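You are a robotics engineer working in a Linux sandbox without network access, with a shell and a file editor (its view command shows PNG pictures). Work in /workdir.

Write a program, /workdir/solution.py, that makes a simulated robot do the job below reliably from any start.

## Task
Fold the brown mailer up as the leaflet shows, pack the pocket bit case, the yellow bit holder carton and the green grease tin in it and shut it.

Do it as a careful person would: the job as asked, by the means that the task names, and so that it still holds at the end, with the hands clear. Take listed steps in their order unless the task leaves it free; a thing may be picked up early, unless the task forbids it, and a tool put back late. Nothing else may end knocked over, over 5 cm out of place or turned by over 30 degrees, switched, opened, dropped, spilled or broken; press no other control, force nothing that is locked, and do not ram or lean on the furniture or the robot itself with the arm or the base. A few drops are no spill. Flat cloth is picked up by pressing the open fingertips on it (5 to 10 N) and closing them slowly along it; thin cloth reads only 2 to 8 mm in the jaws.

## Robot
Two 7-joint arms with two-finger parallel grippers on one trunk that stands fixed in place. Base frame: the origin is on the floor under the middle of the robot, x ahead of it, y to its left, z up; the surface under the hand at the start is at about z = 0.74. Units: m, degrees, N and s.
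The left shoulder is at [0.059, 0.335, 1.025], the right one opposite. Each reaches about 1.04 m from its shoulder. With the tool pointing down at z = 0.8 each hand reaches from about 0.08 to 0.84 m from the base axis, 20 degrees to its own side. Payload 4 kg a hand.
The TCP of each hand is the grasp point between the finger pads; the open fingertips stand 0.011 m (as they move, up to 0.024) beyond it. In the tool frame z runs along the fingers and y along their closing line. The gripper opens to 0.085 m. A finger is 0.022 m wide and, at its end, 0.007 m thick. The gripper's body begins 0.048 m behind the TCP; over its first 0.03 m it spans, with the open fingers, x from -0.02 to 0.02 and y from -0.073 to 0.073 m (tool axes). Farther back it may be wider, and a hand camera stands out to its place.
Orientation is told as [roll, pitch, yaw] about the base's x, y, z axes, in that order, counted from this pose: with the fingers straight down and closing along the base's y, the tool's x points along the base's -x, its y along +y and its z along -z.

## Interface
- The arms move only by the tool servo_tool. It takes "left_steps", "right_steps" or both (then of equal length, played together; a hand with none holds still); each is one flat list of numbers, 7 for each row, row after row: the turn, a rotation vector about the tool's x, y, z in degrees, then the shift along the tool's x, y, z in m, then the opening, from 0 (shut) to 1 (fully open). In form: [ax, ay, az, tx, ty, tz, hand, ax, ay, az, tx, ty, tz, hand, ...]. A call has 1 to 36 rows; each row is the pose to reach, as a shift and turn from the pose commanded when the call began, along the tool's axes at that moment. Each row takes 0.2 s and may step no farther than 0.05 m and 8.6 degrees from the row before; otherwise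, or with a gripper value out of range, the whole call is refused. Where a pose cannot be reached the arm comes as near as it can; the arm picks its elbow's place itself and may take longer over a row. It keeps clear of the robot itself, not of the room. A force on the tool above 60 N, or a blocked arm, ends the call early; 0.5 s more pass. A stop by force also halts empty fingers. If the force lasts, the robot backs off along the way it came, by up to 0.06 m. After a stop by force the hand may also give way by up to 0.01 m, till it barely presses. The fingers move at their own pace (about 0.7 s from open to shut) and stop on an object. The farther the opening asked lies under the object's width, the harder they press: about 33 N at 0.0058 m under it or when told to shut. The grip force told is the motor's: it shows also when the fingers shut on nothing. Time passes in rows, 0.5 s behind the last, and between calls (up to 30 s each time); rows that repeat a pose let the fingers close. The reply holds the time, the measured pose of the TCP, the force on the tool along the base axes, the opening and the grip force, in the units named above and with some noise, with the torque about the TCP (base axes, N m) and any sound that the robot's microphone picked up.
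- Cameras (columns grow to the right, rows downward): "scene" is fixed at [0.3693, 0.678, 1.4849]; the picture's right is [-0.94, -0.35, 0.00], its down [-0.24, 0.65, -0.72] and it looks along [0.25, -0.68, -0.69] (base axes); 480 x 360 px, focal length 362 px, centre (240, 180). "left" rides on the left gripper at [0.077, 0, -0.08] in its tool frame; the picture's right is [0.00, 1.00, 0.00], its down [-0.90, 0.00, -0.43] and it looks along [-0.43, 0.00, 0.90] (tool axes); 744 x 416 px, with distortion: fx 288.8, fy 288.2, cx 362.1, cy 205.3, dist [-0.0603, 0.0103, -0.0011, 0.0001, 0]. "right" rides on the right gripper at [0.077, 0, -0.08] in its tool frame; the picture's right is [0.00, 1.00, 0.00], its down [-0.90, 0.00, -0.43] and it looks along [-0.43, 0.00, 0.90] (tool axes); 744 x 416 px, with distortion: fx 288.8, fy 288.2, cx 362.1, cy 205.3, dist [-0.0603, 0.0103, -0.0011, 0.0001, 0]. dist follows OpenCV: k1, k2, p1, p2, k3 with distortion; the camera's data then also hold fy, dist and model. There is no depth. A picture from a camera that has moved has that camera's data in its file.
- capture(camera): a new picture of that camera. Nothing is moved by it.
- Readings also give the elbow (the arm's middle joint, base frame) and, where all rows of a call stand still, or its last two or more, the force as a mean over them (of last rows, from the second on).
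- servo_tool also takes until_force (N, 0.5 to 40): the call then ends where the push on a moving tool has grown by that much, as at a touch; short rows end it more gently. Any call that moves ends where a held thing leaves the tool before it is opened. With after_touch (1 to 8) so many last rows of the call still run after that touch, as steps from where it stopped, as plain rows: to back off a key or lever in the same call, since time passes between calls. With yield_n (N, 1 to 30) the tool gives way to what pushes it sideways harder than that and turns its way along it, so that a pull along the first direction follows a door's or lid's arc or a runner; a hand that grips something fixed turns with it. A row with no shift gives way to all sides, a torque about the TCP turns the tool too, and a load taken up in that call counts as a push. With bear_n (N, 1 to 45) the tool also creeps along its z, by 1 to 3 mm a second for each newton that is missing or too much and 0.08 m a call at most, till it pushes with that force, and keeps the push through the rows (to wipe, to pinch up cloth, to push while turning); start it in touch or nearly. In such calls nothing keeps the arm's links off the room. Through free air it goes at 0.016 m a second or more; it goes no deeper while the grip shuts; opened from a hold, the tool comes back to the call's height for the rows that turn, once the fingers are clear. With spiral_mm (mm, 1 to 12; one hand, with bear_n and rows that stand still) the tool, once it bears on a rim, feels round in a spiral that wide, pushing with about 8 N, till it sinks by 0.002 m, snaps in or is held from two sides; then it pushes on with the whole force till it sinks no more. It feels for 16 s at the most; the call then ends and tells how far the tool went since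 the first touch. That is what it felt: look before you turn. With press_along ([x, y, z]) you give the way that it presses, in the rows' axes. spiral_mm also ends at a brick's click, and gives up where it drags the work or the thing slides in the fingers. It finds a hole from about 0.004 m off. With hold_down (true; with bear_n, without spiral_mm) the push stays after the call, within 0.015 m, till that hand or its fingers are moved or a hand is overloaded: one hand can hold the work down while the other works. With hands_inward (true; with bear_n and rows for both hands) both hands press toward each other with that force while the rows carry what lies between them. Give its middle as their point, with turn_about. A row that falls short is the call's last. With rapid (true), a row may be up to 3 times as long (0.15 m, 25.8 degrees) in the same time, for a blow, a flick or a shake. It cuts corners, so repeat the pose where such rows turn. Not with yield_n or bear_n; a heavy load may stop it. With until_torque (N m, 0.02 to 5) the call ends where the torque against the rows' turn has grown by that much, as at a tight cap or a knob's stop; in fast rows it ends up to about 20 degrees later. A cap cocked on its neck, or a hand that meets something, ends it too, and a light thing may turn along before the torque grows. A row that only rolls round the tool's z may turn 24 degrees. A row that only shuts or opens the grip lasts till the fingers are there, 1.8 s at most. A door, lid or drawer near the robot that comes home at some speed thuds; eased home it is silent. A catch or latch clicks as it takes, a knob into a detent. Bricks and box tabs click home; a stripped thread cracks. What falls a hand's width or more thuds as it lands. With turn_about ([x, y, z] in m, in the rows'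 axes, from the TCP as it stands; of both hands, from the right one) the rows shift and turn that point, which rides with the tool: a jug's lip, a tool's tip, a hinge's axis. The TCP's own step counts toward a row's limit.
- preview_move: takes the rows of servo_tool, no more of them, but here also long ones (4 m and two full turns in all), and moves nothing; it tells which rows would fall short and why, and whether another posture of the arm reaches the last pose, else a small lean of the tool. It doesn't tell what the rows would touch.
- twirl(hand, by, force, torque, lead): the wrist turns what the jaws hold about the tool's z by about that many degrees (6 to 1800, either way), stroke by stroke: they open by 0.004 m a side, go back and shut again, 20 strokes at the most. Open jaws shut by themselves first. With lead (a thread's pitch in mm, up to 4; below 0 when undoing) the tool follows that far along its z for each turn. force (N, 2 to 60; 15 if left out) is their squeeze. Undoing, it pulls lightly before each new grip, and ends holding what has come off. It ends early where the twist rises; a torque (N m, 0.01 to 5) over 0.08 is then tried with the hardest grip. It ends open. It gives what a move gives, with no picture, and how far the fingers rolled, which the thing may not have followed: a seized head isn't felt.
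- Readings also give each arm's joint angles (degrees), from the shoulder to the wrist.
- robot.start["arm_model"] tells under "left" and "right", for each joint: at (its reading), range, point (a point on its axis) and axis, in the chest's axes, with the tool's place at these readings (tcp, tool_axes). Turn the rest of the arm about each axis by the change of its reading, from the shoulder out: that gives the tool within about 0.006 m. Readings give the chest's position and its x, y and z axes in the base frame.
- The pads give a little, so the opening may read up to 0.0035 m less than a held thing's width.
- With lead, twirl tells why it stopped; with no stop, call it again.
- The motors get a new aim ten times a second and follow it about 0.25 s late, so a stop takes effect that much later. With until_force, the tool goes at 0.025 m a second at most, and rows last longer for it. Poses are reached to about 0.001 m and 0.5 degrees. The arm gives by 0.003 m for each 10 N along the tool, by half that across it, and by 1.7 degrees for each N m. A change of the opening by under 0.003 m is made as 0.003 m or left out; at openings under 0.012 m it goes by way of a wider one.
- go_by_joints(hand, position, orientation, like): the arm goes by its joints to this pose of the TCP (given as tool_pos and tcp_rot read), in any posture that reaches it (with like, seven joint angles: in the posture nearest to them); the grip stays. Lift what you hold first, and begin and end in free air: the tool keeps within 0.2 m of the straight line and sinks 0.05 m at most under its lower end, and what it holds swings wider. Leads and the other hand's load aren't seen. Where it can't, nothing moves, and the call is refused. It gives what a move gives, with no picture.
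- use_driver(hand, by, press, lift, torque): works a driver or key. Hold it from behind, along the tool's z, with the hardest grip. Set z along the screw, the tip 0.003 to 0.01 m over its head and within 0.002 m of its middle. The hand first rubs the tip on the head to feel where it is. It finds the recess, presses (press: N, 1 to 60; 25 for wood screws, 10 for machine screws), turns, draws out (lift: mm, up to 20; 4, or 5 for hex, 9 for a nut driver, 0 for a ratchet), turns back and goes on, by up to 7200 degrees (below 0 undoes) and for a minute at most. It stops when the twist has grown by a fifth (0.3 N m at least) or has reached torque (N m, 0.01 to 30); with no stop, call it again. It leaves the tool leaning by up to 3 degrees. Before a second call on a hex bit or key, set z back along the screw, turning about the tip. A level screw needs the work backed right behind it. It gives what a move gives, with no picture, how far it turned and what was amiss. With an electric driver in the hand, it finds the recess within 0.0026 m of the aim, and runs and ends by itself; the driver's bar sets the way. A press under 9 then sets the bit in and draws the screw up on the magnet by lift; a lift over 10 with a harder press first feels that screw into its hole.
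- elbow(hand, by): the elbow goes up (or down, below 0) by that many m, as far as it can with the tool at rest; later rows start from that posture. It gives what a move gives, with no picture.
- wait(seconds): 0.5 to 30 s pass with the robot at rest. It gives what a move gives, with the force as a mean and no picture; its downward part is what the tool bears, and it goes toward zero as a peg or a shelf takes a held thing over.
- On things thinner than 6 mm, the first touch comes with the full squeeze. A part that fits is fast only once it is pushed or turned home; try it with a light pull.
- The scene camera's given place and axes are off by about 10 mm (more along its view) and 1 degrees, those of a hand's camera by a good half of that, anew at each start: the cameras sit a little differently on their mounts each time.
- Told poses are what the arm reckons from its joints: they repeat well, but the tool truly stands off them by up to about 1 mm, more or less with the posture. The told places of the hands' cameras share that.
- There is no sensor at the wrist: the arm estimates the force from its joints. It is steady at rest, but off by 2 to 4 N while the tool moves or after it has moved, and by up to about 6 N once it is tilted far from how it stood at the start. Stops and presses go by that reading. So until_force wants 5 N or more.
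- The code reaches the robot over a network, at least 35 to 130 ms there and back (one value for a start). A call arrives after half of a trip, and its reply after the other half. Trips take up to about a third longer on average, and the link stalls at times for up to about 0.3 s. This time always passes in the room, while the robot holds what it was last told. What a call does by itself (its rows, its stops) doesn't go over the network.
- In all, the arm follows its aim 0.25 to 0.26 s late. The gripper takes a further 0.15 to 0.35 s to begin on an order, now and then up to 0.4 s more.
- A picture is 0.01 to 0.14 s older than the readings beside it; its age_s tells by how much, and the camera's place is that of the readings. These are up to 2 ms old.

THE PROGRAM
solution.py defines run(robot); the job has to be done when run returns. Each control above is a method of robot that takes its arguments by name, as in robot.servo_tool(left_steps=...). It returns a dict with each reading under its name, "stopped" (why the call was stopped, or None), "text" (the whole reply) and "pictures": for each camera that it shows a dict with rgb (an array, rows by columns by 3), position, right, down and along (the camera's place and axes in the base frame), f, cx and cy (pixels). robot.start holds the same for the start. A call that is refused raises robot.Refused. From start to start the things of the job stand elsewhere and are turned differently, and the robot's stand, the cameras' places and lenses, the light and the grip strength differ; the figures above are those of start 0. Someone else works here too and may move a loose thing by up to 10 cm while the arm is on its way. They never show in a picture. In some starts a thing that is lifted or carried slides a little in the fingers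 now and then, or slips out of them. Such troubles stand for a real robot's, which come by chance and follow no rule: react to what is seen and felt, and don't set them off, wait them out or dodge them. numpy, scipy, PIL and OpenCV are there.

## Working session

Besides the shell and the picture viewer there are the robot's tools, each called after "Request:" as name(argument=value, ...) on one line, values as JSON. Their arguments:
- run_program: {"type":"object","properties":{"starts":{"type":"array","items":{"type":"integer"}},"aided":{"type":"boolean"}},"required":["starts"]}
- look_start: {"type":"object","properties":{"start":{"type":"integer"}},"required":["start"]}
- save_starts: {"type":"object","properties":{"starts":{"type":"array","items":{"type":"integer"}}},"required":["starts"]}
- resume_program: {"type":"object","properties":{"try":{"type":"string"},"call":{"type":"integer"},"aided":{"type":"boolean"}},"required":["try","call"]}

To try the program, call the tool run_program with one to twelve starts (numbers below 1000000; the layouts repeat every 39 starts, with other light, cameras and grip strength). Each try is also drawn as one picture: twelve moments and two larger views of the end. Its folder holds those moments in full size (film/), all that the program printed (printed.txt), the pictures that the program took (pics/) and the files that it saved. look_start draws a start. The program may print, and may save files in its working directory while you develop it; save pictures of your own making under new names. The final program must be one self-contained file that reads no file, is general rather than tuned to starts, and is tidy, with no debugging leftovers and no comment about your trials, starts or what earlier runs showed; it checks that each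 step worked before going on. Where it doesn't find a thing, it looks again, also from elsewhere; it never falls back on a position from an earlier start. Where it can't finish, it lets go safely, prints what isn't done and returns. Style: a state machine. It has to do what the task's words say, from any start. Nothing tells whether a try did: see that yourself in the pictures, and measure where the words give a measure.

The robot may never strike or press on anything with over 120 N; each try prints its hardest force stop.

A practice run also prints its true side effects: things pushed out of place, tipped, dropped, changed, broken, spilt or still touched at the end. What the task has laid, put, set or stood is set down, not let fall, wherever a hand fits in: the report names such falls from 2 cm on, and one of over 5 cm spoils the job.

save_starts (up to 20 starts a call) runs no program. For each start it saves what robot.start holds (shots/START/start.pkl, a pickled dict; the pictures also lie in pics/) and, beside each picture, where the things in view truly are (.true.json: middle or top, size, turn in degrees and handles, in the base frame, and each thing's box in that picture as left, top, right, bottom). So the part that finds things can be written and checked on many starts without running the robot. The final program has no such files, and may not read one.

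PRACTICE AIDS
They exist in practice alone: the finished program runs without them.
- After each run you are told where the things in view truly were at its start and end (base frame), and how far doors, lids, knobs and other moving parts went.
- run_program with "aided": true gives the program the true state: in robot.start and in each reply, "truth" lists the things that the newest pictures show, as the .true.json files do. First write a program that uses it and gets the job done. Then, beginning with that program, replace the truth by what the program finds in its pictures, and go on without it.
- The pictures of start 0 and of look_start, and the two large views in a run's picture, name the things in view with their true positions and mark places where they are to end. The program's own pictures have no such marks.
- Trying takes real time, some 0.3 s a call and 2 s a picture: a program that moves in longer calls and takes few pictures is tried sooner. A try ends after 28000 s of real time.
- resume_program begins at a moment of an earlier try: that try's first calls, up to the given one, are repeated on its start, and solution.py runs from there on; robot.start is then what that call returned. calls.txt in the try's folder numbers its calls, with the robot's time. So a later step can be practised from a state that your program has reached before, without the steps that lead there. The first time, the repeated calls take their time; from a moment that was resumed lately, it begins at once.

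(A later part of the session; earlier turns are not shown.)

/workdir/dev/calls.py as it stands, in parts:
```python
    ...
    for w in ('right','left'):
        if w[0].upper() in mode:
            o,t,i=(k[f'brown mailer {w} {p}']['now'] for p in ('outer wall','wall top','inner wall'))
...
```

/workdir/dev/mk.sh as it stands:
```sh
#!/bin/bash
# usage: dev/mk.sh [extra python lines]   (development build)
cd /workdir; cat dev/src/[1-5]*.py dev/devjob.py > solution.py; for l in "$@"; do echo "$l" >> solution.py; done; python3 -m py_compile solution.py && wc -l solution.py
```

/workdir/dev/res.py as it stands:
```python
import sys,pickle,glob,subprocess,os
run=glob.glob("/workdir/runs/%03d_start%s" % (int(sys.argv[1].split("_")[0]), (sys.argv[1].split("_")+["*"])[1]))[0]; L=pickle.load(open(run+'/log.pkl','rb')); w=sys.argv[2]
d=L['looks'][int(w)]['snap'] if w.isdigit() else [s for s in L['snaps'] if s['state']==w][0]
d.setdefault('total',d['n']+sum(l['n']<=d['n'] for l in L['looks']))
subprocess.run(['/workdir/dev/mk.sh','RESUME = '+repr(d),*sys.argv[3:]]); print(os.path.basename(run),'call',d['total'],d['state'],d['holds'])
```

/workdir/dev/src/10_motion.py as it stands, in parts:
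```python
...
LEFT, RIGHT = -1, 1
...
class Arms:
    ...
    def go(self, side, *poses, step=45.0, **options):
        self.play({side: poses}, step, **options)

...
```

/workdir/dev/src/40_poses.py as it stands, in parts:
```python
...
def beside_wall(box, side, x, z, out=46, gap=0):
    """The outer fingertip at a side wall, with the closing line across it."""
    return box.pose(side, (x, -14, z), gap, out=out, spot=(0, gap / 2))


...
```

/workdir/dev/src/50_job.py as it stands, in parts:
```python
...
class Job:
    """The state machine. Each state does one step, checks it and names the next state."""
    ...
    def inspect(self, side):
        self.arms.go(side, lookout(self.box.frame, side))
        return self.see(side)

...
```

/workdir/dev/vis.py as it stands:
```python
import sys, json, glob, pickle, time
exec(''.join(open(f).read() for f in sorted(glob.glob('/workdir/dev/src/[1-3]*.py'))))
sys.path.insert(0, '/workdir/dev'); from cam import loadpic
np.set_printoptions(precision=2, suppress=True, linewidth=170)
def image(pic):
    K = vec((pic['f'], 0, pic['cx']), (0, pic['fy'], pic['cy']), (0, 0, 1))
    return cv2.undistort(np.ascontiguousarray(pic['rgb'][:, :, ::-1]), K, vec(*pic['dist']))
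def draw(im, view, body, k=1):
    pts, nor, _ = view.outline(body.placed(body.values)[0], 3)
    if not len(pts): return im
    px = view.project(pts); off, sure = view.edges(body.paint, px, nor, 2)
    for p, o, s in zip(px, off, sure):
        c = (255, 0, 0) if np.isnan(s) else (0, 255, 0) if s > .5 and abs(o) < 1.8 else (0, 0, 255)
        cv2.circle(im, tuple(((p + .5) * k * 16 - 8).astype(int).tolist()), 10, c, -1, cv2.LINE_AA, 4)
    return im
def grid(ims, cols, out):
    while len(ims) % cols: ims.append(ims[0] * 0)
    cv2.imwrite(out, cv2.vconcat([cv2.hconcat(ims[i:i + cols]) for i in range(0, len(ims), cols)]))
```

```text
truly, at the start (base frame, m): brown mailer middle [0.537, 0.025, 0.741], turned -88.0 degrees; pocket bit case middle [0.727, 0.31, 0.748], turned -113.0 degrees; brown mailer inside top [0.541, 0.026, 0.743], turned -88.0 degrees; yellow bit holder carton middle [0.484, -0.296, 0.748], turned -2.0 degrees; green grease tin middle [0.755, -0.185, 0.748], turned -97.0 degrees; brown mailer left wall top middle [0.532, 0.185, 0.741], turned to -0.0 degrees (shut 90.0, open 0.0); brown mailer left inner wall middle [0.531, 0.217, 0.741], turned to -0.0 degrees (shut 90.0, open 0.0); brown mailer left outer wall middle [0.533, 0.153, 0.741], turned to -0.0 degrees (shut 90.0, open 0.0); brown mailer left front ear middle [0.454, 0.14, 0.741], turned to -0.0 degrees (shut 90.0, open 0.0); brown mailer left back ear middle [0.612, 0.145, 0.741], turned to 0.0 degrees (shut 90.0, open 0.0); brown mailer right inner wall middle [0.543, -0.166, 0.741], turned to -0.0 degrees (shut 90.0, open 0.0); brown mailer front wall middle [0.457, 0.023, 0.741], turned to 0.0 degrees (shut 90.0, open 0.0); brown mailer right wall top middle [0.542, -0.134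, 0.741], turned to -0.0 degrees (shut 90.0, open 0.0); brown mailer left lid wing middle [0.693, 0.139, 0.741], turned to 0.0 degrees (shut 90.0, open 0.0); brown mailer back wall middle [0.617, 0.028, 0.741], turned to -0.0 degrees (shut 90.0, open 0.0); orange stubby screwdriver middle [0.529, -0.505, 0.753], turned 7.0 degrees
truly, at the end (base frame, m): brown mailer middle [0.509, 0.008, 0.741], turned -92.0 degrees; pocket bit case middle [0.503, 0.032, 0.751], turned -91.0 degrees; brown mailer inside top [0.513, 0.008, 0.743], turned -92.0 degrees; yellow bit holder carton middle [0.504, 0.006, 0.768], turned -92.0 degrees; green grease tin middle [0.502, -0.041, 0.751], turned -101.0 degrees; brown mailer right wall top middle [0.506, -0.087, 0.799], turned to 93.7 degrees (shut 90.0, open 0.0); brown mailer left wall top middle [0.513, 0.103, 0.799], turned to 93.3 degrees (shut 90.0, open 0.0); brown mailer right outer wall middle [0.506, -0.09, 0.771], turned to 89.5 degrees (shut 90.0, open 0.0); brown mailer left outer wall middle [0.513, 0.107, 0.771], turned to 89.5 degrees (shut 90.0, open 0.0); brown mailer right lid wing middle [0.507, -0.078, 0.776], turned to 93.2 degrees (shut 90.0, open 0.0); brown mailer right inner wall middle [0.506, -0.083, 0.771], turned to 85.6 degrees (shut 90.0, open 0.0); brown mailer left lid wing middle [0.514, 0.094, 0.776], turned to 93.8 degrees (shut 90.0, open 0.0); brown mailer left inner wall middle [0.513, 0.099, 0.771], turned to 86.0 degrees (shut 90.0, open 0.0); brown mailer right back ear middle [0.534, -0.088, 0.769], turned to 89.5 degrees (shut 90.0, open 0.0); brown mailer lid middle [0.51, 0.008, 0.797], turned to 91.3 degrees (shut 90.0, open 0.0); brown mailer front wall middle [0.458, 0.01, 0.77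], turned to 89.2 degrees (shut 90.0, open 0.0)
truly, parts that move: brown mailer left wall top turns from 90 (shut) to 0 (open) degrees: -0 at the start, -0.1 to 95.9 on the way, 93.3 at the end; brown mailer left inner wall turns from 90 (shut) to 0 (open) degrees: -0 at the start, -0 to 109.6 on the way, 86 at the end; brown mailer left outer wall turns from 90 (shut) to 0 (open) degrees: -0 at the start, -0 to 90.4 on the way, 89.5 at the end; brown mailer left front ear turns from 90 (shut) to 0 (open) degrees: -0 at the start, -46.4 to 151.9 on the way, 89.4 at the end; brown mailer left back ear turns from 90 (shut) to 0 (open) degrees: 0 at the start, -1.2 to 135.7 on the way, 89.4 at the end; brown mailer right inner wall turns from 90 (shut) to 0 (open) degrees: -0 at the start, -0 to 108.9 on the way, 85.6 at the end; brown mailer front wall turns from 90 (shut) to 0 (open) degrees: 0 at the start, -1.6 to 151.3 on the way, 89.2 at the end; brown mailer right wall top turns from 90 (shut) to 0 (open) degrees: -0 at the start, -0.7 to 97.8 on the way, 93.7 at the end
The mailer is folded, packed and shut.
cpu 12

start 124: the program ran to its end; ended at 698 s after 397 calls; force stops 0; side effects: none; picture: runs/057_start124/film.png
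truly, at the start (base frame, m): brown mailer middle [0.528, -0.025, 0.741], turned -59.0 degrees; pocket bit case middle [0.481, 0.35, 0.748], turned 48.0 degrees; brown mailer inside top [0.532, -0.023, 0.743], turned -59.0 degrees; yellow bit holder carton middle [0.533, -0.306, 0.748], turned 83.0 degrees; green grease tin middle [0.721, -0.25, 0.748], turned -40.0 degrees; brown mailer left back ear middle [0.535, 0.116, 0.741], turned to 0.0 degrees (shut 90.0, open 0.0); brown mailer left wall top middle [0.445, 0.111, 0.741], turned to -0.0 degrees (shut 90.0, open 0.0); brown mailer left inner wall middle [0.429, 0.138, 0.741], turned to -0.0 degrees (shut 90.0, open 0.0); brown mailer left lid wing middle [0.608, 0.15, 0.741], turned to 0.0 degrees (shut 90.0, open 0.0); brown mailer left outer wall middle [0.462, 0.084, 0.741], turned to -0.0 degrees (shut 90.0, open 0.0); brown mailer right front ear middle [0.522, -0.166, 0.741], turned to -0.0 degrees (shut 90.0, open 0.0); brown mailer back wall middle [0.597, 0.017, 0.741], turned to -0.0 degrees (shut 90.0, open 0.0); brown mailer left front ear middle [0.4, 0.034, 0.741], turned to -0.0 degrees (shut 90.0, open 0.0); brown mailer lid middle [0.665, 0.058, 0.741], turned to -0.0 degrees (shut 90.0, open 0.0); brown mailer right wall top middle [0.612, -0.161, 0.741], turned to -0.0 degrees (shut 90.0, open 0.0); brown mailer right outer wall middle [0.595, -0.134, 0.741], turned to -0.0 degrees (shut 90.0, open 0.0)
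truly, at the end (base frame, m): brown mailer middle [0.507, 0.003, 0.741], turned -89.0 degrees; pocket bit case middle [0.5, 0.025, 0.751], turned 92.0 degrees; brown mailer inside top [0.511, 0.003, 0.743], turned -89.0 degrees; yellow bit holder carton middle [0.501, -0.001, 0.768], turned 92.0 degrees; green grease tin middle [0.503, -0.048, 0.751], turned -43.0 degrees; brown mailer left wall top middle [0.505, 0.098, 0.799], turned to 93.6 degrees (shut 90.0, open 0.0); brown mailer right wall top middle [0.51, -0.092, 0.799], turned to 93.1 degrees (shut 90.0, open 0.0); brown mailer left outer wall middle [0.505, 0.102, 0.771], turned to 89.5 degrees (shut 90.0, open 0.0); brown mailer right outer wall middle [0.51, -0.095, 0.771], turned to 89.5 degrees (shut 90.0, open 0.0); brown mailer left lid wing middle [0.506, 0.089, 0.776], turned to 93.8 degrees (shut 90.0, open 0.0); brown mailer left inner wall middle [0.505, 0.095, 0.771], turned to 85.7 degrees (shut 90.0, open 0.0); brown mailer right lid wing middle [0.51, -0.083, 0.776], turned to 93.2 degrees (shut 90.0, open 0.0); brown mailer right inner wall middle [0.509, -0.088, 0.771], turned to 86.2 degrees (shut 90.0, open 0.0); brown mailer right back ear middle [0.538, -0.091, 0.769], turned to 89.5 degrees (shut 90.0, open 0.0); brown mailer lid middle [0.508, 0.003, 0.797], turned to 91.4 degrees (shut 90.0, open 0.0); brown mailer front wall middle [0.455, 0.002, 0.77], turned to 89.2 degrees (shut 90.0, open 0.0)
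truly, parts that move: brown mailer left back ear turns from 90 (shut) to 0 (open) degrees: 0 at the start, -1.2 to 139.6 on the way, 89.4 at the end; brown mailer left wall top turns from 90 (shut) to 0 (open) degrees: -0 at the start, -0.1 to 98.1 on the way, 93.6 at the end; brown mailer left inner wall turns from 90 (shut) to 0 (open) degrees: -0 at the start, -0 to 109.9 on the way, 85.7 at the end; brown mailer left lid wing turns from 90 (shut) to 0 (open) degrees: 0 at the start, 0 to 172 on the way, 93.8 at the end; brown mailer left outer wall turns from 90 (shut) to 0 (open) degrees: -0 at the start, -0 to 90.4 on the way, 89.5 at the end; brown mailer right front ear turns from 90 (shut) to 0 (open) degrees: -0 at the start, -56.5 to 148.5 on the way, 89.4 at the end; brown mailer back wall turns from 90 (shut) to 0 (open) degrees: -0 at the start, -0.8 to 92 on the way, 91.2 at the end; brown mailer left front ear turns from 90 (shut) to 0 (open) degrees: -0 at the start, -56.5 to 146.8 on the way, 89.4 at the end
The mailer is folded, packed and shut.
cpu 13
```

```bash
cd /workdir; python3 dev/sum.py 57; grep -n "lift_flaps\|crease_side" runs/057_start148/log.txt | cut -c1-170 | head -30
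```

```text
117(L0) last shut_lid t699 p[-25 -7 11] g[48 -3 11] y[-1 -6 28] L91 T88 lo90 lw94 ro90 rw93
119(L2) last shut_lid t704 p[-24 -6 11] g[49 -3 11] y[0 -6 28] L91 T88 lo90 lw93 ro90 rw94
122(L5) last shut_lid t672 p[-24 -7 11] g[49 -5 11] y[2 -5 28] L91 T88 lo90 lw94 ro90 rw93
124(L7) last shut_lid t698 p[-22 -7 11] g[51 -5 11] y[4 -6 28] L91 T88 lo90 lw94 ro90 rw93
127(L10) last shut_lid t741 p[-25 -6 11] g[49 -4 11] y[-1 -7 28] L91 T88 lo90 lw94 ro90 rw94
128(L11) last shut_lid t746 p[-21 -7 11] g[52 -6 11] y[4 -5 28] L91 T88 lo90 lw93 ro90 rw93
    !! TROUBLE n 107 the right back ear does not stay in ['fold_ears:1004', 'require:611']
130(L13) last shut_lid t774 p[-26 -5 11] g[48 -4 11] y[2 -4 28] L91 T88 lo90 lw93 ro90 rw93
    !! TROUBLE n 107 the right back ear does not stay in ['fold_ears:1004', 'require:611']
    !! TROUBLE n 260 stopped in row 11 (right hand): the held thing left the tool; the commanded pose is now the measured one ['pack:1105', 'carry:805', 'go:133', 'play:130']
148(L31) last crease_side_wall t579 p[-453 10 8] g[284 140 8] y[232 206 8] L1 T1 lo8 lw0 ro90 rw0
    !! TROUBLE n 180 the left side flap does not stay bent ['crease_side_wall:1043', 'require:611']
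    !! TROUBLE n 202 the left side flap does not stay bent ['crease_side_wall:1043', 'require:611']
    !! TROUBLE n 224 the left side flap does not stay bent ['crease_side_wall:1043', 'require:611']
    !! TROUBLE n 246 the left side flap does not stay bent ['crease_side_wall:1043', 'require:611']
25(L25) last shut_lid t769 p[-22 -7 11] g[52 -5 11] y[3 -6 28] L91 T88 lo90 lw93 ro90 rw93
    !! TROUBLE n 242 the yellow bit holder carton does not lie still ['pack:1094', 'pick:791']
    !! TROUBLE n 268 the yellow bit holder carton does not lie still ['pack:1094', 'pick:791']
37(L37) last shut_lid t715 p[-26 -5 11] g[48 -6 11] y[-3 -6 28] L91 T88 lo90 lw94 ro90 rw93
34:== lift_flaps n 116 t 271.4 edge 450.0
35:#34 n117 lift_flaps r  at 540 4 -92 err -0.0 -0.4 0.6 | F89+13 lbe76+4
36:#35 n122 lift_flaps r  at 540 4 -92 err 0.0 -0.1 0.6 | F89+13 ri21+0
37:#36 n126 lift_flaps r  at 540 4 -92 err 0.2 -0.4 0.5 | F89+13
38:#37 n130 lift_flaps l  at 541 6 -91 err -0.5 0.9 0.0 | F89+13
39:#38 n135 lift_flaps l  at 541 6 -91 err -0.6 0.9 -0.2 | F89+13 li26-2
40:== crease_side_wall n 135 t 307.1 edge 450.0
41:#39 n136 crease_side_wall l  at 541 6 -91 err -0.8 0.9 -0.2 | F89+13
42:#40 n144 crease_side_wall r  at 539 6 -91 err 0.9 0.6 -0.5 | F89+14 lbe75+4
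43:#41 n151 crease_side_wall r  at 538 6 -92 err 0.5 1.4 0.4 | F86+17 lbe75+4 rbe86-5 ro49-2 rt49-4 ri22+3
47:== crease_side_wall n 165 t 373.8 edge 450.0
48:#44 n169 crease_side_wall r  at 538 6 -92 err -0.3 0.5 0.2 | lbe75+4
49:#45 n173 crease_side_wall l  at 538 9 -91 err 0.5 1.5 -0.3 | lbe75+4
50:#46 n180 crease_side_wall l  at 539 9 -91 err -0.3 2.5 -0.3 | lbe76+4 lo6-9 lt-0+31 li28-11
51:!! TROUBLE n 180 the left side flap does not stay bent ['crease_side_wall:1043', 'require:611']
52:== crease_side_wall n 190 t 426.9 edge 450.0
53:#47 n191 crease_side_wall r  at 539 9 -91 err 0.1 0.6 -0.7 | lbe76+4 lo6-7 lt-0+31 li28-11
54:#48 n195 crease_side_wall l  at 541 10 -92 err -0.2 1.8 0.4 | lbe76+4 lo6-7 lt-0+31 li28-11
55:#49 n202 crease_side_wall l  at 541 10 -92 err -0.6 1.9 0.2 | lbe76+5 lo9-5 lt-0+28 li33-21
56:!! TROUBLE n 202 the left side flap does not stay bent ['crease_side_wall:1043', 'require:611']
57:== crease_side_wall n 212 t 478.2 edge 450.0
58:#50 n213 crease_side_wall r  at 540 10 -92 err 0.2 0.4 0.0 | lbe76+5 lt-0+28 li33-20
59:#51 n217 crease_side_wall l  at 543 12 -92 err -0.3 2.0 0.2 | lbe76+5 lt-0+26 li33-22
60:#52 n224 crease_side_wall l  at 541 12 -92 err 0.7 1.1 -0.1 | lbe76+5 lo8-19 lt-0+35 li35-13
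61:!! TROUBLE n 224 the left side flap does not stay bent ['crease_side_wall:1043', 'require:611']
62:== crease_side_wall n 234 t 527.9 edge 450.0
63:#53 n235 crease_side_wall r  at 541 12 -92 err -0.2 0.1 -0.1 | lbe76+5 lo8-19 lt-0+35 li35-13
64:#54 n239 crease_side_wall l  at 543 13 -92 err -0.5 1.7 -0.1 | lbe76+5 lo8-19 lt-0+34 li35-14
65:#55 n246 crease_side_wall l  at 543 13 -92 err -0.1 2.3 -0.2 | lbe76+5 lo8-5 lt-0+29 li36-23
66:!! TROUBLE n 246 the left side flap does not stay bent ['crease_side_wall:1043', 'require:611']
```

```bash
cd /workdir; python3 dev/calls.py 57_148 173 180 L | cut -c1-200; echo; python3 dev/calls.py 57_148 144 151 R | cut -c1-200; echo; grep -h "crease_side_wall\|lift_flaps" runs/057_start{37,117,127}/log.txt | grep "li[0-9]\|ri[0-9]" | cut -c1-140; python3 dev/show.py 57_148 38 45 46 49
```

```text
173 t387 inspe:661 l[-210 -49 185] g40.0 F[0 -1 1] m 538 9 -91 t0  [0.9 0.1 26.0 tab 215.1 28.9]
174 t390 creas:1036 l[-205 -14 8] g0.0 F[-1 -1 0] m 539 10 -91 t0 lo2 lt2 li28 [2.2 1.7 27.7 tab 212.8 34.7]
175 t395 creas:1037 l[-159 -13 82] g0.0 F[2 -1 0] m 539 10 -91 t0 lo6 lt-1 li26 [6.3 -1.2 26.3 tab 212.6 38.8]
176 t397 creas:1038 l[-160 -13 40] g0.0 F[0 -2 2] m 539 10 -91 t0  [4.9 0.4 26.9 tab 212.3 38.1]
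177 t399 creas:1039 l[-100 -14 72] g0.0 F[0 -2 0] m 539 8 -91 t0 li28 [6.2 -0.2 27.7 tab 211.3 40.8]
178 t404 creas:1040 l[-78 -14 42] g0.0 F[0 0 0] m 539 9 -91 t0  [6.2 -0.2 27.7 tab 211.3 40.8]
179 t408 creas:1041 l[-176 -13 70] g0.0 F[2 0 1] m 539 9 -91 t0  [6.2 -0.2 27.7 tab 211.3 40.8]
180 t410 inspe:661 l[-215 -49 185] g40.3 F[0 -1 -1] m 539 9 -91 t0  [6.2 -0.2 27.7 tab 211.3 40.8]

144 t321 inspe:661 r[216 -40 185] g40.0 F[1 0 2] m 539 6 -91 t0  [0.2 0.4 21.3 tab 217.3 23.5]
145 t324 creas:1036 r[205 -12 7] g0.0 F[1 -1 0] m 539 6 -92 t0 ro4 rt2 ri24 [3.5 2.5 24.5 tab 213.3 35.3]
146 t330 creas:1037 r[160 -12 82] g0.0 F[1 -1 0] m 539 6 -92 t0 rbe85 ro46 [45.7 2.4 24.1 tab 161.2 103.6]
147 t331 creas:1038 r[159 -12 39] g0.0 F[3 0 0] m 539 6 -92 t0 ro36 ri22 [35.9 1.4 21.9 tab 180.6 89.7]
148 t333 creas:1039 r[98 -11 71] g0.0 F[5 0 -1] m 538 6 -92 t0 rfe90 rbe90 ro90 [90.1 3.4 22.2 tab 72.5 118.8]
149 t338 creas:1040 r[76 -11 45] g0.0 F[1 2 5] m 538 7 -92 t0 F86 ro88 rt96 ri41 [88.3 96.5 41.4 tab 52.8 16.7]
150 t342 creas:1041 r[175 -11 70] g0.0 F[0 2 0] m 538 6 -92 t0 rfe82 rbe86 ro49 rt49 ri22 [48.7 49.3 22.2 tab 106.3 102.2]
151 t344 inspe:661 r[217 -35 185] g40.0 F[3 0 0] m 538 6 -92 t0  [48.7 49.3 22.2 tab 106.3 102.2]

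#37 n133 lift_flaps r  at 537 4 -93 err -1.4 -0.0 0.5 | F89+29 ri22-0
#40 n146 lift_flaps l  at 537 3 -93 err -1.7 1.9 0.5 | F89+29 li26-0
#43 n162 crease_side_wall r  at 534 7 -93 err -1.0 1.1 0.4 | F86+32 rbe85-5 ro48-2 rt48-3 ri23+2
#48 n191 crease_side_wall l  at 534 11 -93 err -1.4 0.8 0.6 | lfe89-9 lbe89-9 lo48-1 lt44+3 li28-3
#32 n119 lift_flaps r  at 539 4 -93 err -0.9 -1.3 0.3 | F89+32 lfe86-6 rfe84-4 ri24+2
#35 n132 lift_flaps l  at 539 4 -92 err -0.0 -0.1 -0.2 | F89+32 lfe86-6 li28-1 rfe84-4
#38 n148 crease_side_wall r  at 538 3 -93 err -0.2 0.3 0.5 | F87+35 lfe86-6 rfe84-4 rbe86-5 ro48-1 rt46+1 ri26-0
#43 n177 crease_side_wall l  at 538 3 -92 err -0.4 -0.2 -0.2 | lfe86-6 lbe89-7 lo48-1 lt41+3 li30-3
#35 n126 lift_flaps r  at 539 10 -90 err -1.9 -1.7 0.2 | F89+18 rbe76+4 ri22-1
#38 n139 lift_flaps l  at 539 11 -90 err -1.5 -0.2 0.2 | F89+18 li27-3 rbe76+4
#41 n155 crease_side_wall r  at 537 10 -90 err -2.1 0.5 0.5 | F86+21 rbe85-5 ro48-3 rt49-2 ri24+2
#46 n186 crease_side_wall l  at 537 14 -90 err -0.2 0.1 0.6 | lfe85-5 lbe89-9 lo48-1 lt42+1 li29-2
```

View /tmp/m.png

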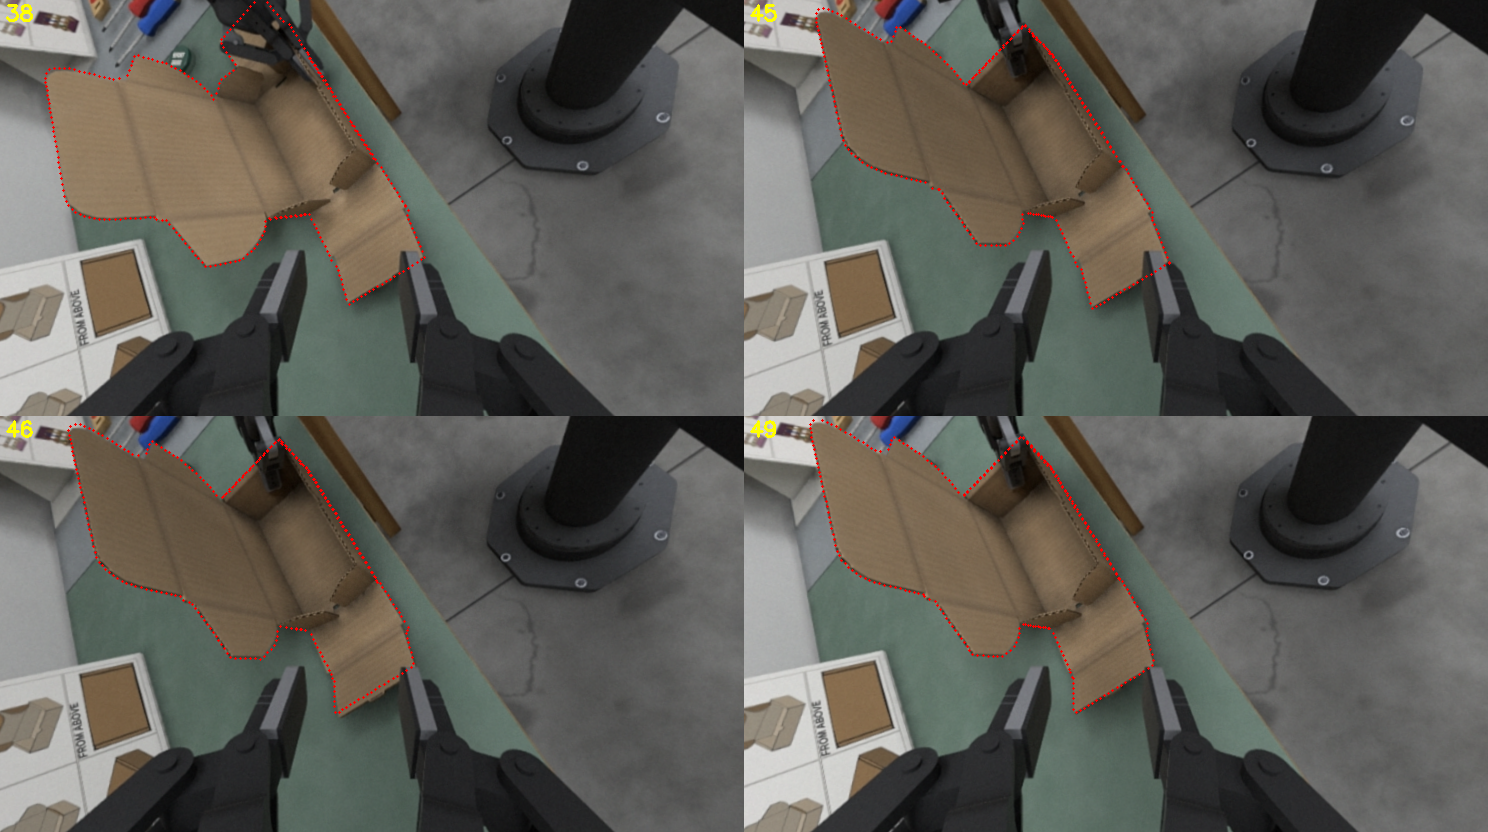

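```bash
cd /workdir; cat > dev/x8.py <<'EOF'
def _stroke(self):
    arms, side = self.arms, LEFT; box = self.inspect(side)
    arms.go(side, *[beside_wall(box, side, *p) for p in ((290, 90, 30), (240, 30), (235, 8), (205, 8))])
    for p in ((200, 22), (197, 31), (193, 41), (190, 50), (183, 59), (177, 68), (170, 77), (155, 87), (140, 97)):
        arms.go(side, beside_wall(box, side, *p), step=12)
    raise Halt
Job.crease_side_wall = _stroke; _stroke.__name__ = 'crease_side_wall'
EOF
python3 dev/res.py 57_148 45 "$(cat dev/x8.py)"; grep -h "fold_ears" runs/057_start{128,130,148}/log.txt | grep "be[0-9-]" | cut -c1-150
```

```text
1329 solution.py
057_start148 call 218 crease_side_wall {1: 'side'}
#23 n86 fold_ears l  at 503 -1 -90 err -2.0 2.2 -0.2 | F89+27 lfe-24-12 lbe74+6 rfe-24-8
#24 n87 fold_ears l  at 504 -1 -90 err -1.9 1.8 -0.3 | F89+27 lfe-24-12 lbe74+6 rfe-24-8
#25 n93 fold_ears l  at 503 -1 -90 err -1.7 2.1 -0.4 | F89+28 T1+4 lfe83-3 lbe74+6 rfe-24-8
#26 n97 fold_ears l  at 503 -1 -90 err -1.3 2.2 -0.5 | F89+27 T1+5 lbe74+6 rfe-24-8
#27 n101 fold_ears r  at 502 -2 -91 err -0.5 2.0 -0.0 | F89+28 lbe74+6 rfe-24-8
#28 n107 fold_ears r  at 502 -2 -91 err -0.6 2.5 0.0 | F89+27 lbe74+6 rfe-24-9 rbe79-22
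#29 n118 fold_ears l  at 503 -1 -90 err -1.9 1.2 -0.5 | F89+27 lbe74+6 rfe-24-9 rbe79-22
#30 n122 fold_ears r  at 502 -3 -91 err -0.8 1.7 -0.0 | F89+27 lbe74+6 rfe-24-9 rbe79-21
#31 n128 fold_ears r  at 501 -3 -91 err -0.3 1.4 0.2 | F89+27 lbe74+6 rfe-24-9 rbe80-0
#32 n129 fold_ears r  at 501 -3 -91 err -0.0 0.9 0.1 | F89+27 lbe74+5 rfe-24-10
#33 n135 fold_ears r  at 501 -3 -91 err -0.3 1.5 0.1 | F89+27 lbe74+5 rfe84-4
#23 n86 fold_ears l  at 539 5 -92 err 1.0 1.0 -0.1 | lbe79+1
#28 n107 fold_ears r  at 541 5 -92 err 2.1 0.6 -0.3 | rbe79-23
#29 n118 fold_ears l  at 541 5 -92 err 1.2 0.2 -0.1 | rbe79-23
#30 n122 fold_ears r  at 545 4 -92 err 1.3 1.7 -0.2 | rbe79-23
#31 n128 fold_ears r  at 545 4 -92 err 1.5 0.7 -0.0 | rbe83-3
#26 n88 fold_ears l  at 540 4 -91 err -0.6 1.2 -0.3 | F88+14 lfe-30-5 lbe76+4
#27 n89 fold_ears l  at 540 4 -91 err -0.5 1.2 -0.3 | F88+14 lfe-30-4 lbe76+4
#28 n95 fold_ears l  at 540 4 -91 err -0.4 2.0 -0.4 | F88+14 lfe83-3 lbe76+4
#29 n99 fold_ears l  at 540 4 -91 err -0.5 2.1 -0.4 | F88+14 lbe76+4
#30 n103 fold_ears r  at 539 3 -92 err 0.4 0.6 0.3 | F89+14 lbe76+4
#31 n109 fold_ears r  at 540 4 -92 err 0.9 -0.4 0.5 | F89+13 lbe76+4 rbe78+1
#32 n110 fold_ears r  at 540 4 -92 err 0.1 -0.8 0.6 | F89+13 lbe76+4
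#33 n116 fold_ears r  at 540 4 -92 err 0.0 -0.1 0.6 | F89+13 lbe76+4 rfe82-2
```

Request:
resume_program(try="057_start148", call=218, aided=true)

```text
start 148: the program ran to its end; ended at 398 s after 12 calls; force stops 0; side effects: mailer right side is still touched; mailer right inner is still touched; mailer left inner is still touched; picture: runs/058_start148/film.png
truly, at the start (base frame, m): brown mailer middle [0.616, 0.098, 0.741], turned -73.0 degrees; pocket bit case middle [0.568, 0.465, 0.748], turned -94.0 degrees; brown mailer inside top [0.619, 0.099, 0.743], turned -73.0 degrees; yellow bit holder carton middle [0.74, -0.226, 0.748], turned -27.0 degrees; green grease tin middle [0.804, -0.071, 0.748], turned 131.0 degrees; brown mailer left inner wall middle [0.559, 0.281, 0.741], turned to -0.0 degrees (shut 90.0, open 0.0); brown mailer right front ear middle [0.575, -0.037, 0.741], turned to -0.0 degrees (shut 90.0, open 0.0); brown mailer left wall top middle [0.568, 0.251, 0.741], turned to -0.0 degrees (shut 90.0, open 0.0); brown mailer left front ear middle [0.505, 0.187, 0.741], turned to -0.0 degrees (shut 90.0, open 0.0); brown mailer left outer wall middle [0.578, 0.22, 0.741], turned to -0.0 degrees (shut 90.0, open 0.0); brown mailer right inner wall middle [0.672, -0.085, 0.741], turned to -0.0 degrees (shut 90.0, open 0.0); orange stubby screwdriver middle [0.579, -0.405, 0.753], turned 7.0 degrees; brown mailer right wall top middle [0.663, -0.055, 0.741], turned to -0.0 degrees (shut 90.0, open 0.0); brown mailer right outer wall middle [0.653, -0.024, 0.741], turned to -0.0 degrees (shut 90.0, open 0.0); brown mailer left back ear middle [0.656, 0.234, 0.741], turned to 0.0 degrees (shut 90.0, open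 0.0); brown mailer front wall middle [0.539, 0.074, 0.741], turned to 0.0 degrees (shut 90.0, open 0.0)
truly, at the end (base frame, m): brown mailer middle [0.539, 0.01, 0.743], turned -91.0 degrees; pocket bit case middle [0.568, 0.465, 0.748], turned -94.0 degrees; brown mailer inside top [0.543, 0.009, 0.745], turned -91.0 degrees; yellow bit holder carton middle [0.74, -0.226, 0.748], turned -27.0 degrees; green grease tin middle [0.672, -0.276, 0.748], turned 131.0 degrees; brown mailer right wall top middle [0.537, -0.086, 0.799], turned to 94.1 degrees (shut 90.0, open 0.0); brown mailer right front ear middle [0.507, -0.085, 0.77], turned to 89.8 degrees (shut 90.0, open 0.0); brown mailer right inner wall middle [0.537, -0.083, 0.771], turned to 86.4 degrees (shut 90.0, open 0.0); brown mailer right outer wall middle [0.537, -0.089, 0.771], turned to 90.3 degrees (shut 90.0, open 0.0); brown mailer left inner wall middle [0.542, 0.151, 0.815], turned to 51.2 degrees (shut 90.0, open 0.0); brown mailer right back ear middle [0.567, -0.087, 0.77], turned to 89.8 degrees (shut 90.0, open 0.0); brown mailer left wall top middle [0.542, 0.154, 0.785], turned to 10.4 degrees (shut 90.0, open 0.0); brown mailer left lid wing middle [0.598, 0.115, 0.853], turned to 0.1 degrees (shut 90.0, open 0.0); brown mailer right lid wing middle [0.593, -0.102, 0.849], turned to 0.0 degrees (shut 90.0, open 0.0); brown mailer left outer wall middle [0.542, 0.13, 0.764], turned to 39.2 degrees (shut 90.0, open 0.0); brown mailer front wall middle [0.487, 0.01, 0.772], turned to 88.6 degrees (shut 90.0, open 0.0)
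truly, parts that move: brown mailer left inner wall turns from 90 (shut) to 0 (open) degrees: -0 at the start, -0 to 59.1 on the way, 51.2 at the end; brown mailer right front ear turns from 90 (shut) to 0 (open) degrees: -0 at the start, -58 to 147.9 on the way, 89.8 at the end; brown mailer left wall top turns from 90 (shut) to 0 (open) degrees: -0 at the start, -0.1 to 13.9 on the way, 10.4 at the end; brown mailer left front ear turns from 90 (shut) to 0 (open) degrees: -0 at the start, -58 to 148.9 on the way, 83.2 at the end; brown mailer left outer wall turns from 90 (shut) to 0 (open) degrees: -0 at the start, -0 to 39.2 on the way, 39.2 at the end; brown mailer right inner wall turns from 90 (shut) to 0 (open) degrees: -0 at the start, -0 to 109.7 on the way, 86.4 at the end; brown mailer right wall top turns from 90 (shut) to 0 (open) degrees: -0 at the start, -0.6 to 96.5 on the way, 94.1 at the end; brown mailer right outer wall turns from 90 (shut) to 0 (open) degrees: -0 at the start, -0 to 90.4 on the way, 90.3 at the end
HALT
cpu 0
```

```bash
cd /workdir; python3 dev/calls.py 58 173 190 L | cut -c1-200
```

```text
Traceback (most recent call last):
  File "/workdir/dev/calls.py", line 21, in <module>
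    o,t,i=(k[f'brown mailer {w} {p}']['now'] for p in ('outer wall','wall top','inner wall'))
    ^^^^^
  File "/workdir/dev/calls.py", line 21, in <genexpr>
    o,t,i=(k[f'brown mailer {w} {p}']['now'] for p in ('outer wall','wall top','inner wall'))
           ~^^^^^^^^^^^^^^^^^^^^^^^^^
KeyError: 'brown mailer left outer wall'
```

```bash
cd /workdir; sed -i "s/if w\[0\].upper() in mode:/if w[0].upper() in mode and all(f'brown mailer {w} {p}' in k for p in ('outer wall','wall top','inner wall')):/" dev/calls.py; python3 dev/calls.py 58 173 190 L | cut -c1-200; cat runs/058*/log.txt
```

```text
174 t388 inspe:661 l[-211 -50 185] g40.0 F[0 -1 1] m 539 9 -91 t0 F88 B89 rfe90 rbe90 ro90 rt94 ri86
175 t390 _stro:1325 l[-204 -14 8] g0.0 F[0 -1 2] m 539 10 -91 t0 lo2 lt2 li28 [2.2 1.8 28.1 tab 212.5 35.1]
176 t392 _stro:1327 l[-199 -14 22] g0.0 F[0 -2 -1] m 539 10 -91 t0 lo6 li32 [5.9 3.2 31.8 tab 206.8 46.7]
177 t392 _stro:1327 l[-197 -14 31] g0.0 F[-1 0 -1] m 539 10 -91 t0 lfe83 lo9 lt4 li34 [8.6 4.1 34.0 tab 202.3 54.1]
178 t393 _stro:1327 l[-192 -14 41] g0.0 F[-1 -2 -2] m 539 10 -91 t1 lo12 li37 [11.5 5.3 37.0 tab 196.1 62.1]
179 t394 _stro:1327 l[-190 -13 50] g0.0 F[-1 -1 -2] m 539 10 -91 t1 lt6 li40 [13.1 6.5 40.2 tab 190.6 67.3]
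180 t395 _stro:1327 l[-183 -14 59] g0.0 F[-1 -1 -1] m 539 10 -91 t1 lo16 lt8 li44 [16.3 7.9 44.0 tab 181.9 74.7]
181 t395 _stro:1327 l[-178 -14 68] g0.0 F[0 -1 -2] m 539 10 -91 t1 lt10 li49 [17.0 9.7 48.6 tab 174.7 77.9]
182 t396 _stro:1327 l[-170 -14 77] g0.0 F[-2 0 -1] m 539 10 -91 t1 lo19 li52 [18.9 10.9 51.7 tab 167.7 81.3]
183 t397 _stro:1327 l[-155 -14 87] g0.0 F[-2 0 -1] m 539 10 -91 t1 lo26 lt12 li56 [26.1 12.1 55.6 tab 151.9 89.4]
184 t398 _stro:1327 l[-140 -14 97] g0.0 F[-2 0 -2] m 539 10 -91 t1 lo39 lt10 li51 [39.1 10.5 51.4 tab 136.6 100.5]
== crease_side_wall n 173 t 386.8 edge 450.0
#0 n174 crease_side_wall l  at 539 9 -91 err -0.5 1.5 -0.3 |
```

View /workdir/runs/058_start148/film.png

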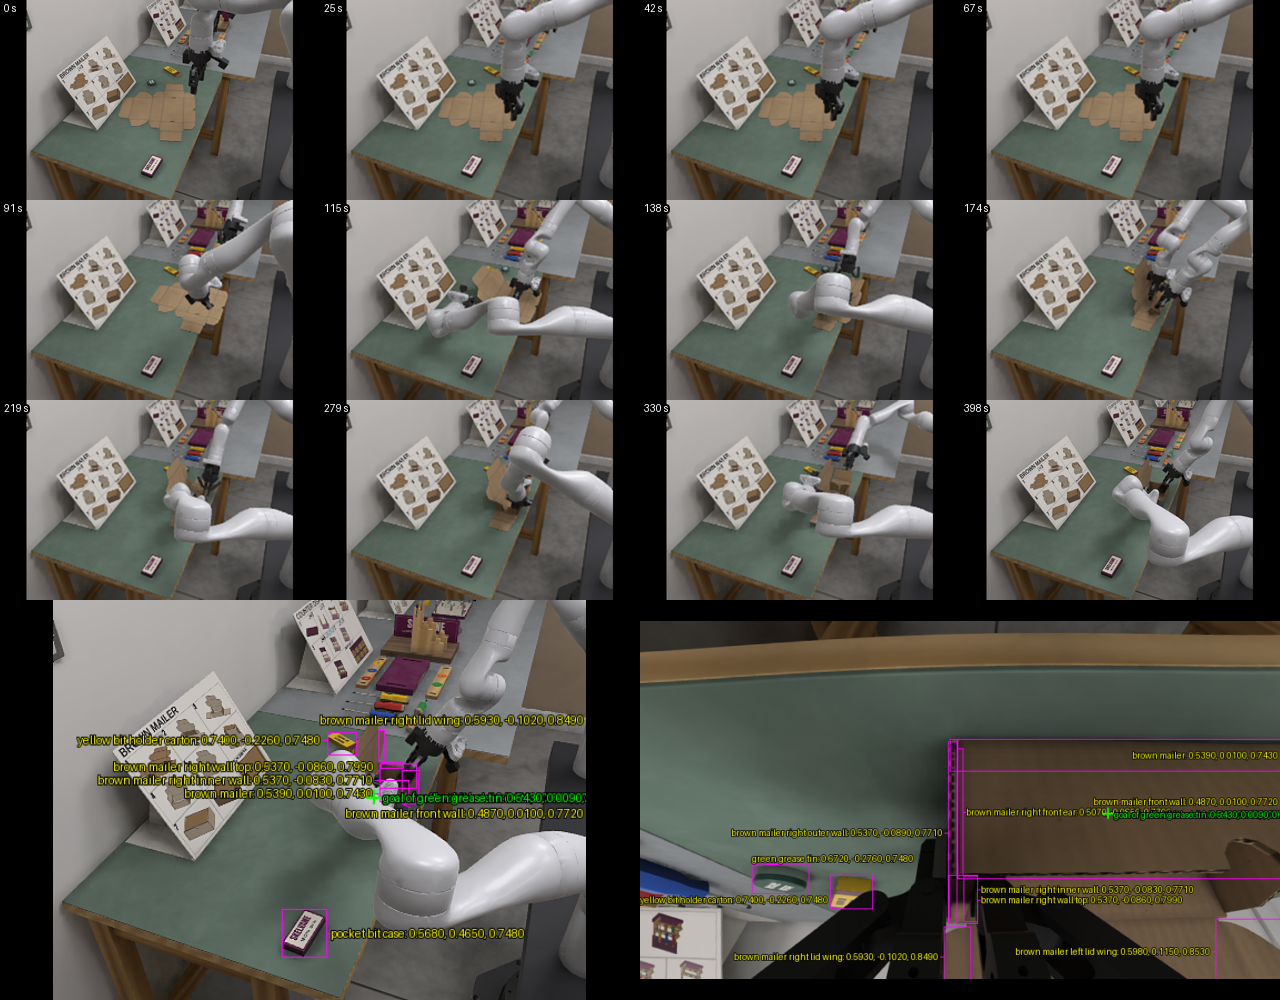

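```bash
cd /workdir; cat > dev/x8.py <<'EOF'
def _stroke(self):
    arms, side = self.arms, LEFT; box = self.inspect(side)
    arms.go(side, *[beside_wall(box, side, *p) for p in ((290, 90, 30), (240, 30), (235, 8), (207, 8))])
    for p in ((200, 20, 58), (194, 30, 62), (186, 40, 64), (168, 63, 64), (142, 86, 60), (110, 100, 55), (80, 102, 50), (120, 100, 55), (160, 82, 60), (185, 65, 60)):
        arms.go(side, beside_wall(box, side, *p), step=12)
    self.inspect(side)
    raise Halt
Job.crease_side_wall = _stroke; _stroke.__name__ = 'crease_side_wall'
EOF
python3 dev/res.py 57_148 45 "$(cat dev/x8.py)"
```

```text
1330 solution.py
057_start148 call 218 crease_side_wall {1: 'side'}
```

Request:
resume_program(try="057_start148", call=218, aided=true)

```text
start 148: the program ran to its end; ended at 406 s after 15 calls; force stops 0; side effects: mailer right side is still touched; mailer right inner is still touched; picture: runs/059_start148/film.png
truly, at the start (base frame, m): brown mailer middle [0.616, 0.098, 0.741], turned -73.0 degrees; pocket bit case middle [0.568, 0.465, 0.748], turned -94.0 degrees; brown mailer inside top [0.619, 0.099, 0.743], turned -73.0 degrees; yellow bit holder carton middle [0.74, -0.226, 0.748], turned -27.0 degrees; green grease tin middle [0.804, -0.071, 0.748], turned 131.0 degrees; brown mailer left inner wall middle [0.559, 0.281, 0.741], turned to -0.0 degrees (shut 90.0, open 0.0); brown mailer right front ear middle [0.575, -0.037, 0.741], turned to -0.0 degrees (shut 90.0, open 0.0); brown mailer left wall top middle [0.568, 0.251, 0.741], turned to -0.0 degrees (shut 90.0, open 0.0); brown mailer left front ear middle [0.505, 0.187, 0.741], turned to -0.0 degrees (shut 90.0, open 0.0); brown mailer left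 outer wall middle [0.578, 0.22, 0.741], turned to -0.0 degrees (shut 90.0, open 0.0); brown mailer right inner wall middle [0.672, -0.085, 0.741], turned to -0.0 degrees (shut 90.0, open 0.0); orange stubby screwdriver middle [0.579, -0.405, 0.753], turned 7.0 degrees; brown mailer right wall top middle [0.663, -0.055, 0.741], turned to -0.0 degrees (shut 90.0, open 0.0); brown mailer right outer wall middle [0.653, -0.024, 0.741], turned to -0.0 degrees (shut 90.0, open 0.0); brown mailer left back ear middle [0.656, 0.234, 0.741], turned to 0.0 degrees (shut 90.0, open 0.0); brown mailer front wall middle [0.539, 0.074, 0.741], turned to 0.0 degrees (shut 90.0, open 0.0)
truly, at the end (base frame, m): brown mailer middle [0.539, 0.01, 0.742], turned -91.0 degrees; pocket bit case middle [0.568, 0.465, 0.748], turned -94.0 degrees; brown mailer inside top [0.543, 0.01, 0.743], turned -91.0 degrees; yellow bit holder carton middle [0.74, -0.226, 0.748], turned -27.0 degrees; green grease tin middle [0.672, -0.276, 0.748], turned 131.0 degrees; brown mailer right wall top middle [0.537, -0.085, 0.799], turned to 94.3 degrees (shut 90.0, open 0.0); brown mailer right front ear middle [0.508, -0.085, 0.77], turned to 89.4 degrees (shut 90.0, open 0.0); brown mailer right inner wall middle [0.537, -0.082, 0.771], turned to 86.2 degrees (shut 90.0, open 0.0); brown mailer right outer wall middle [0.537, -0.089, 0.771], turned to 89.6 degrees (shut 90.0, open 0.0); brown mailer right back ear middle [0.567, -0.086, 0.77], turned to 89.4 degrees (shut 90.0, open 0.0); brown mailer right lid wing middle [0.592, -0.099, 0.85], turned to 0.0 degrees (shut 90.0, open 0.0); brown mailer front wall middle [0.487, 0.011, 0.77], turned to 88.7 degrees (shut 90.0, open 0.0); brown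 mailer back wall middle [0.592, 0.009, 0.771], turned to 87.8 degrees (shut 90.0, open 0.0); brown mailer lid middle [0.594, 0.009, 0.849], turned to 1.3 degrees (shut 90.0, open 0.0); brown mailer left inner wall middle [0.543, 0.173, 0.805], turned to 26.7 degrees (shut 90.0, open 0.0); brown mailer tuck flap middle [0.595, 0.009, 0.925], turned to 1.3 degrees (shut 90.0, open 0.0)
truly, parts that move: brown mailer left inner wall turns from 90 (shut) to 0 (open) degrees: -0 at the start, -0 to 46 on the way, 26.7 at the end; brown mailer right front ear turns from 90 (shut) to 0 (open) degrees: -0 at the start, -0 to 89.8 on the way, 89.4 at the end; brown mailer left wall top turns from 90 (shut) to 0 (open) degrees: -0 at the start, -0 to 9.2 on the way, 1.4 at the end; brown mailer left front ear turns from 90 (shut) to 0 (open) degrees: -0 at the start, -0 to 88.4 on the way, 83.1 at the end; brown mailer left outer wall turns from 90 (shut) to 0 (open) degrees: -0 at the start, -0 to 79.4 on the way, 36.2 at the end; brown mailer right inner wall turns from 90 (shut) to 0 (open) degrees: -0 at the start, -0 to 86.3 on the way, 86.2 at the end; brown mailer right wall top turns from 90 (shut) to 0 (open) degrees: -0 at the start, -0 to 94.4 on the way, 94.3 at the end; brown mailer right outer wall turns from 90 (shut) to 0 (open) degrees: -0 at the start, -0 to 90.3 on the way, 89.6 at the end
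HALT
cpu 0
```

```bash
cd /workdir; python3 dev/calls.py 59 173 190 Lj | cut -c1-200
```

```text
174 t388 inspe:661 l[-211 -50 185] g40.0 F[0 -1 1] q[-54 54 -73 100 14 53 116] e1.28 m 539 9 -91 t0 F88 B89 rfe90 rbe90 ro90 rt94 ri86
175 t391 _stro:1325 l[-207 -13 8] g0.0 F[-1 -2 0] q[-52 87 -75 95 43 50 160] e1.05 m 539 10 -91 t0 lo2 lt2 li28 [1.8 1.6 27.6 tab 213.1 33.7]
176 t393 _stro:1327 l[-199 -13 19] g0.0 F[-1 -1 0] q[-56 98 -82 92 42 56 166] e0.97 m 539 10 -91 t0 lo4 li30 [4.3 2.4 29.9 tab 209.8 41.4]
177 t394 _stro:1327 l[-194 -13 30] g0.0 F[-1 -2 -2] q[-56 101 -84 91 40 57 168] e0.95 m 539 10 -91 t1 lfe83 lo8 lt4 li33 [7.8 3.6 32.6 tab 204.4 51.2]
178 t394 _stro:1327 l[-186 -14 40] g0.0 F[-1 -1 -2] q[-56 101 -84 91 40 56 168] e0.95 m 539 9 -91 t1 lo11 lt6 li40 [10.7 6.2 40.0 tab 193.7 63.1]
179 t396 _stro:1327 l[-169 -13 63] g0.0 F[-1 -2 -2] q[-55 99 -85 93 39 54 165] e0.96 m 539 9 -91 t1 lo22 lt9 li46 [21.9 9.2 46.0 tab 171.0 83.5]
180 t397 _stro:1327 l[-143 -14 87] g0.0 F[-2 0 -2] q[-51 92 -85 97 39 50 158] e1.01 m 539 9 -91 t1 lo43 [42.7 8.8 45.7 tab 137.8 104.0]
181 t398 _stro:1327 l[-110 -14 100] g0.0 F[-1 0 0] q[-46 86 -84 99 41 45 151] e1.06 m 539 9 -91 t0 lfe87 lo63 li44 [62.7 8.1 44.5 tab 102.2 112.2]
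182 t400 _stro:1327 l[-80 -13 102] g0.0 F[-1 -2 2] q[-41 80 -81 100 42 42 144] e1.10 m 539 9 -91 t0 lo79 [79.4 7.6 42.9 tab 71.9 110.0]
183 t401 _stro:1327 l[-121 -14 100] g0.0 F[0 -2 1] q[-48 86 -84 99 40 47 152] e1.06 m 539 9 -91 t0 lo63 lt5 li35 [63.0 4.6 35.4 tab 114.1 116.3]
184 t402 _stro:1327 l[-161 -14 82] g0.0 F[2 -1 2] q[-53 93 -85 96 39 52 160] e1.01 m 539 9 -91 t0 lo44 lt2 li29 [43.6 2.1 28.7 tab 160.8 102.5]
185 t404 _stro:1327 l[-185 -13 65] g0.0 F[2 -2 0] q[-55 95 -85 94 39 55 163] e0.99 m 539 10 -91 t0 lfe83 lo36 li27 [36.2 1.4 26.7 tab 175.8 92.4]
186 t406 inspe:661 l[-213 -50 185] g40.3 F[1 0 0] q[-55 58 -78 100 20 55 110] e1.25 m 539 10 -91 t0  [36.2 1.4 26.7 tab 175.8 92.4]
```

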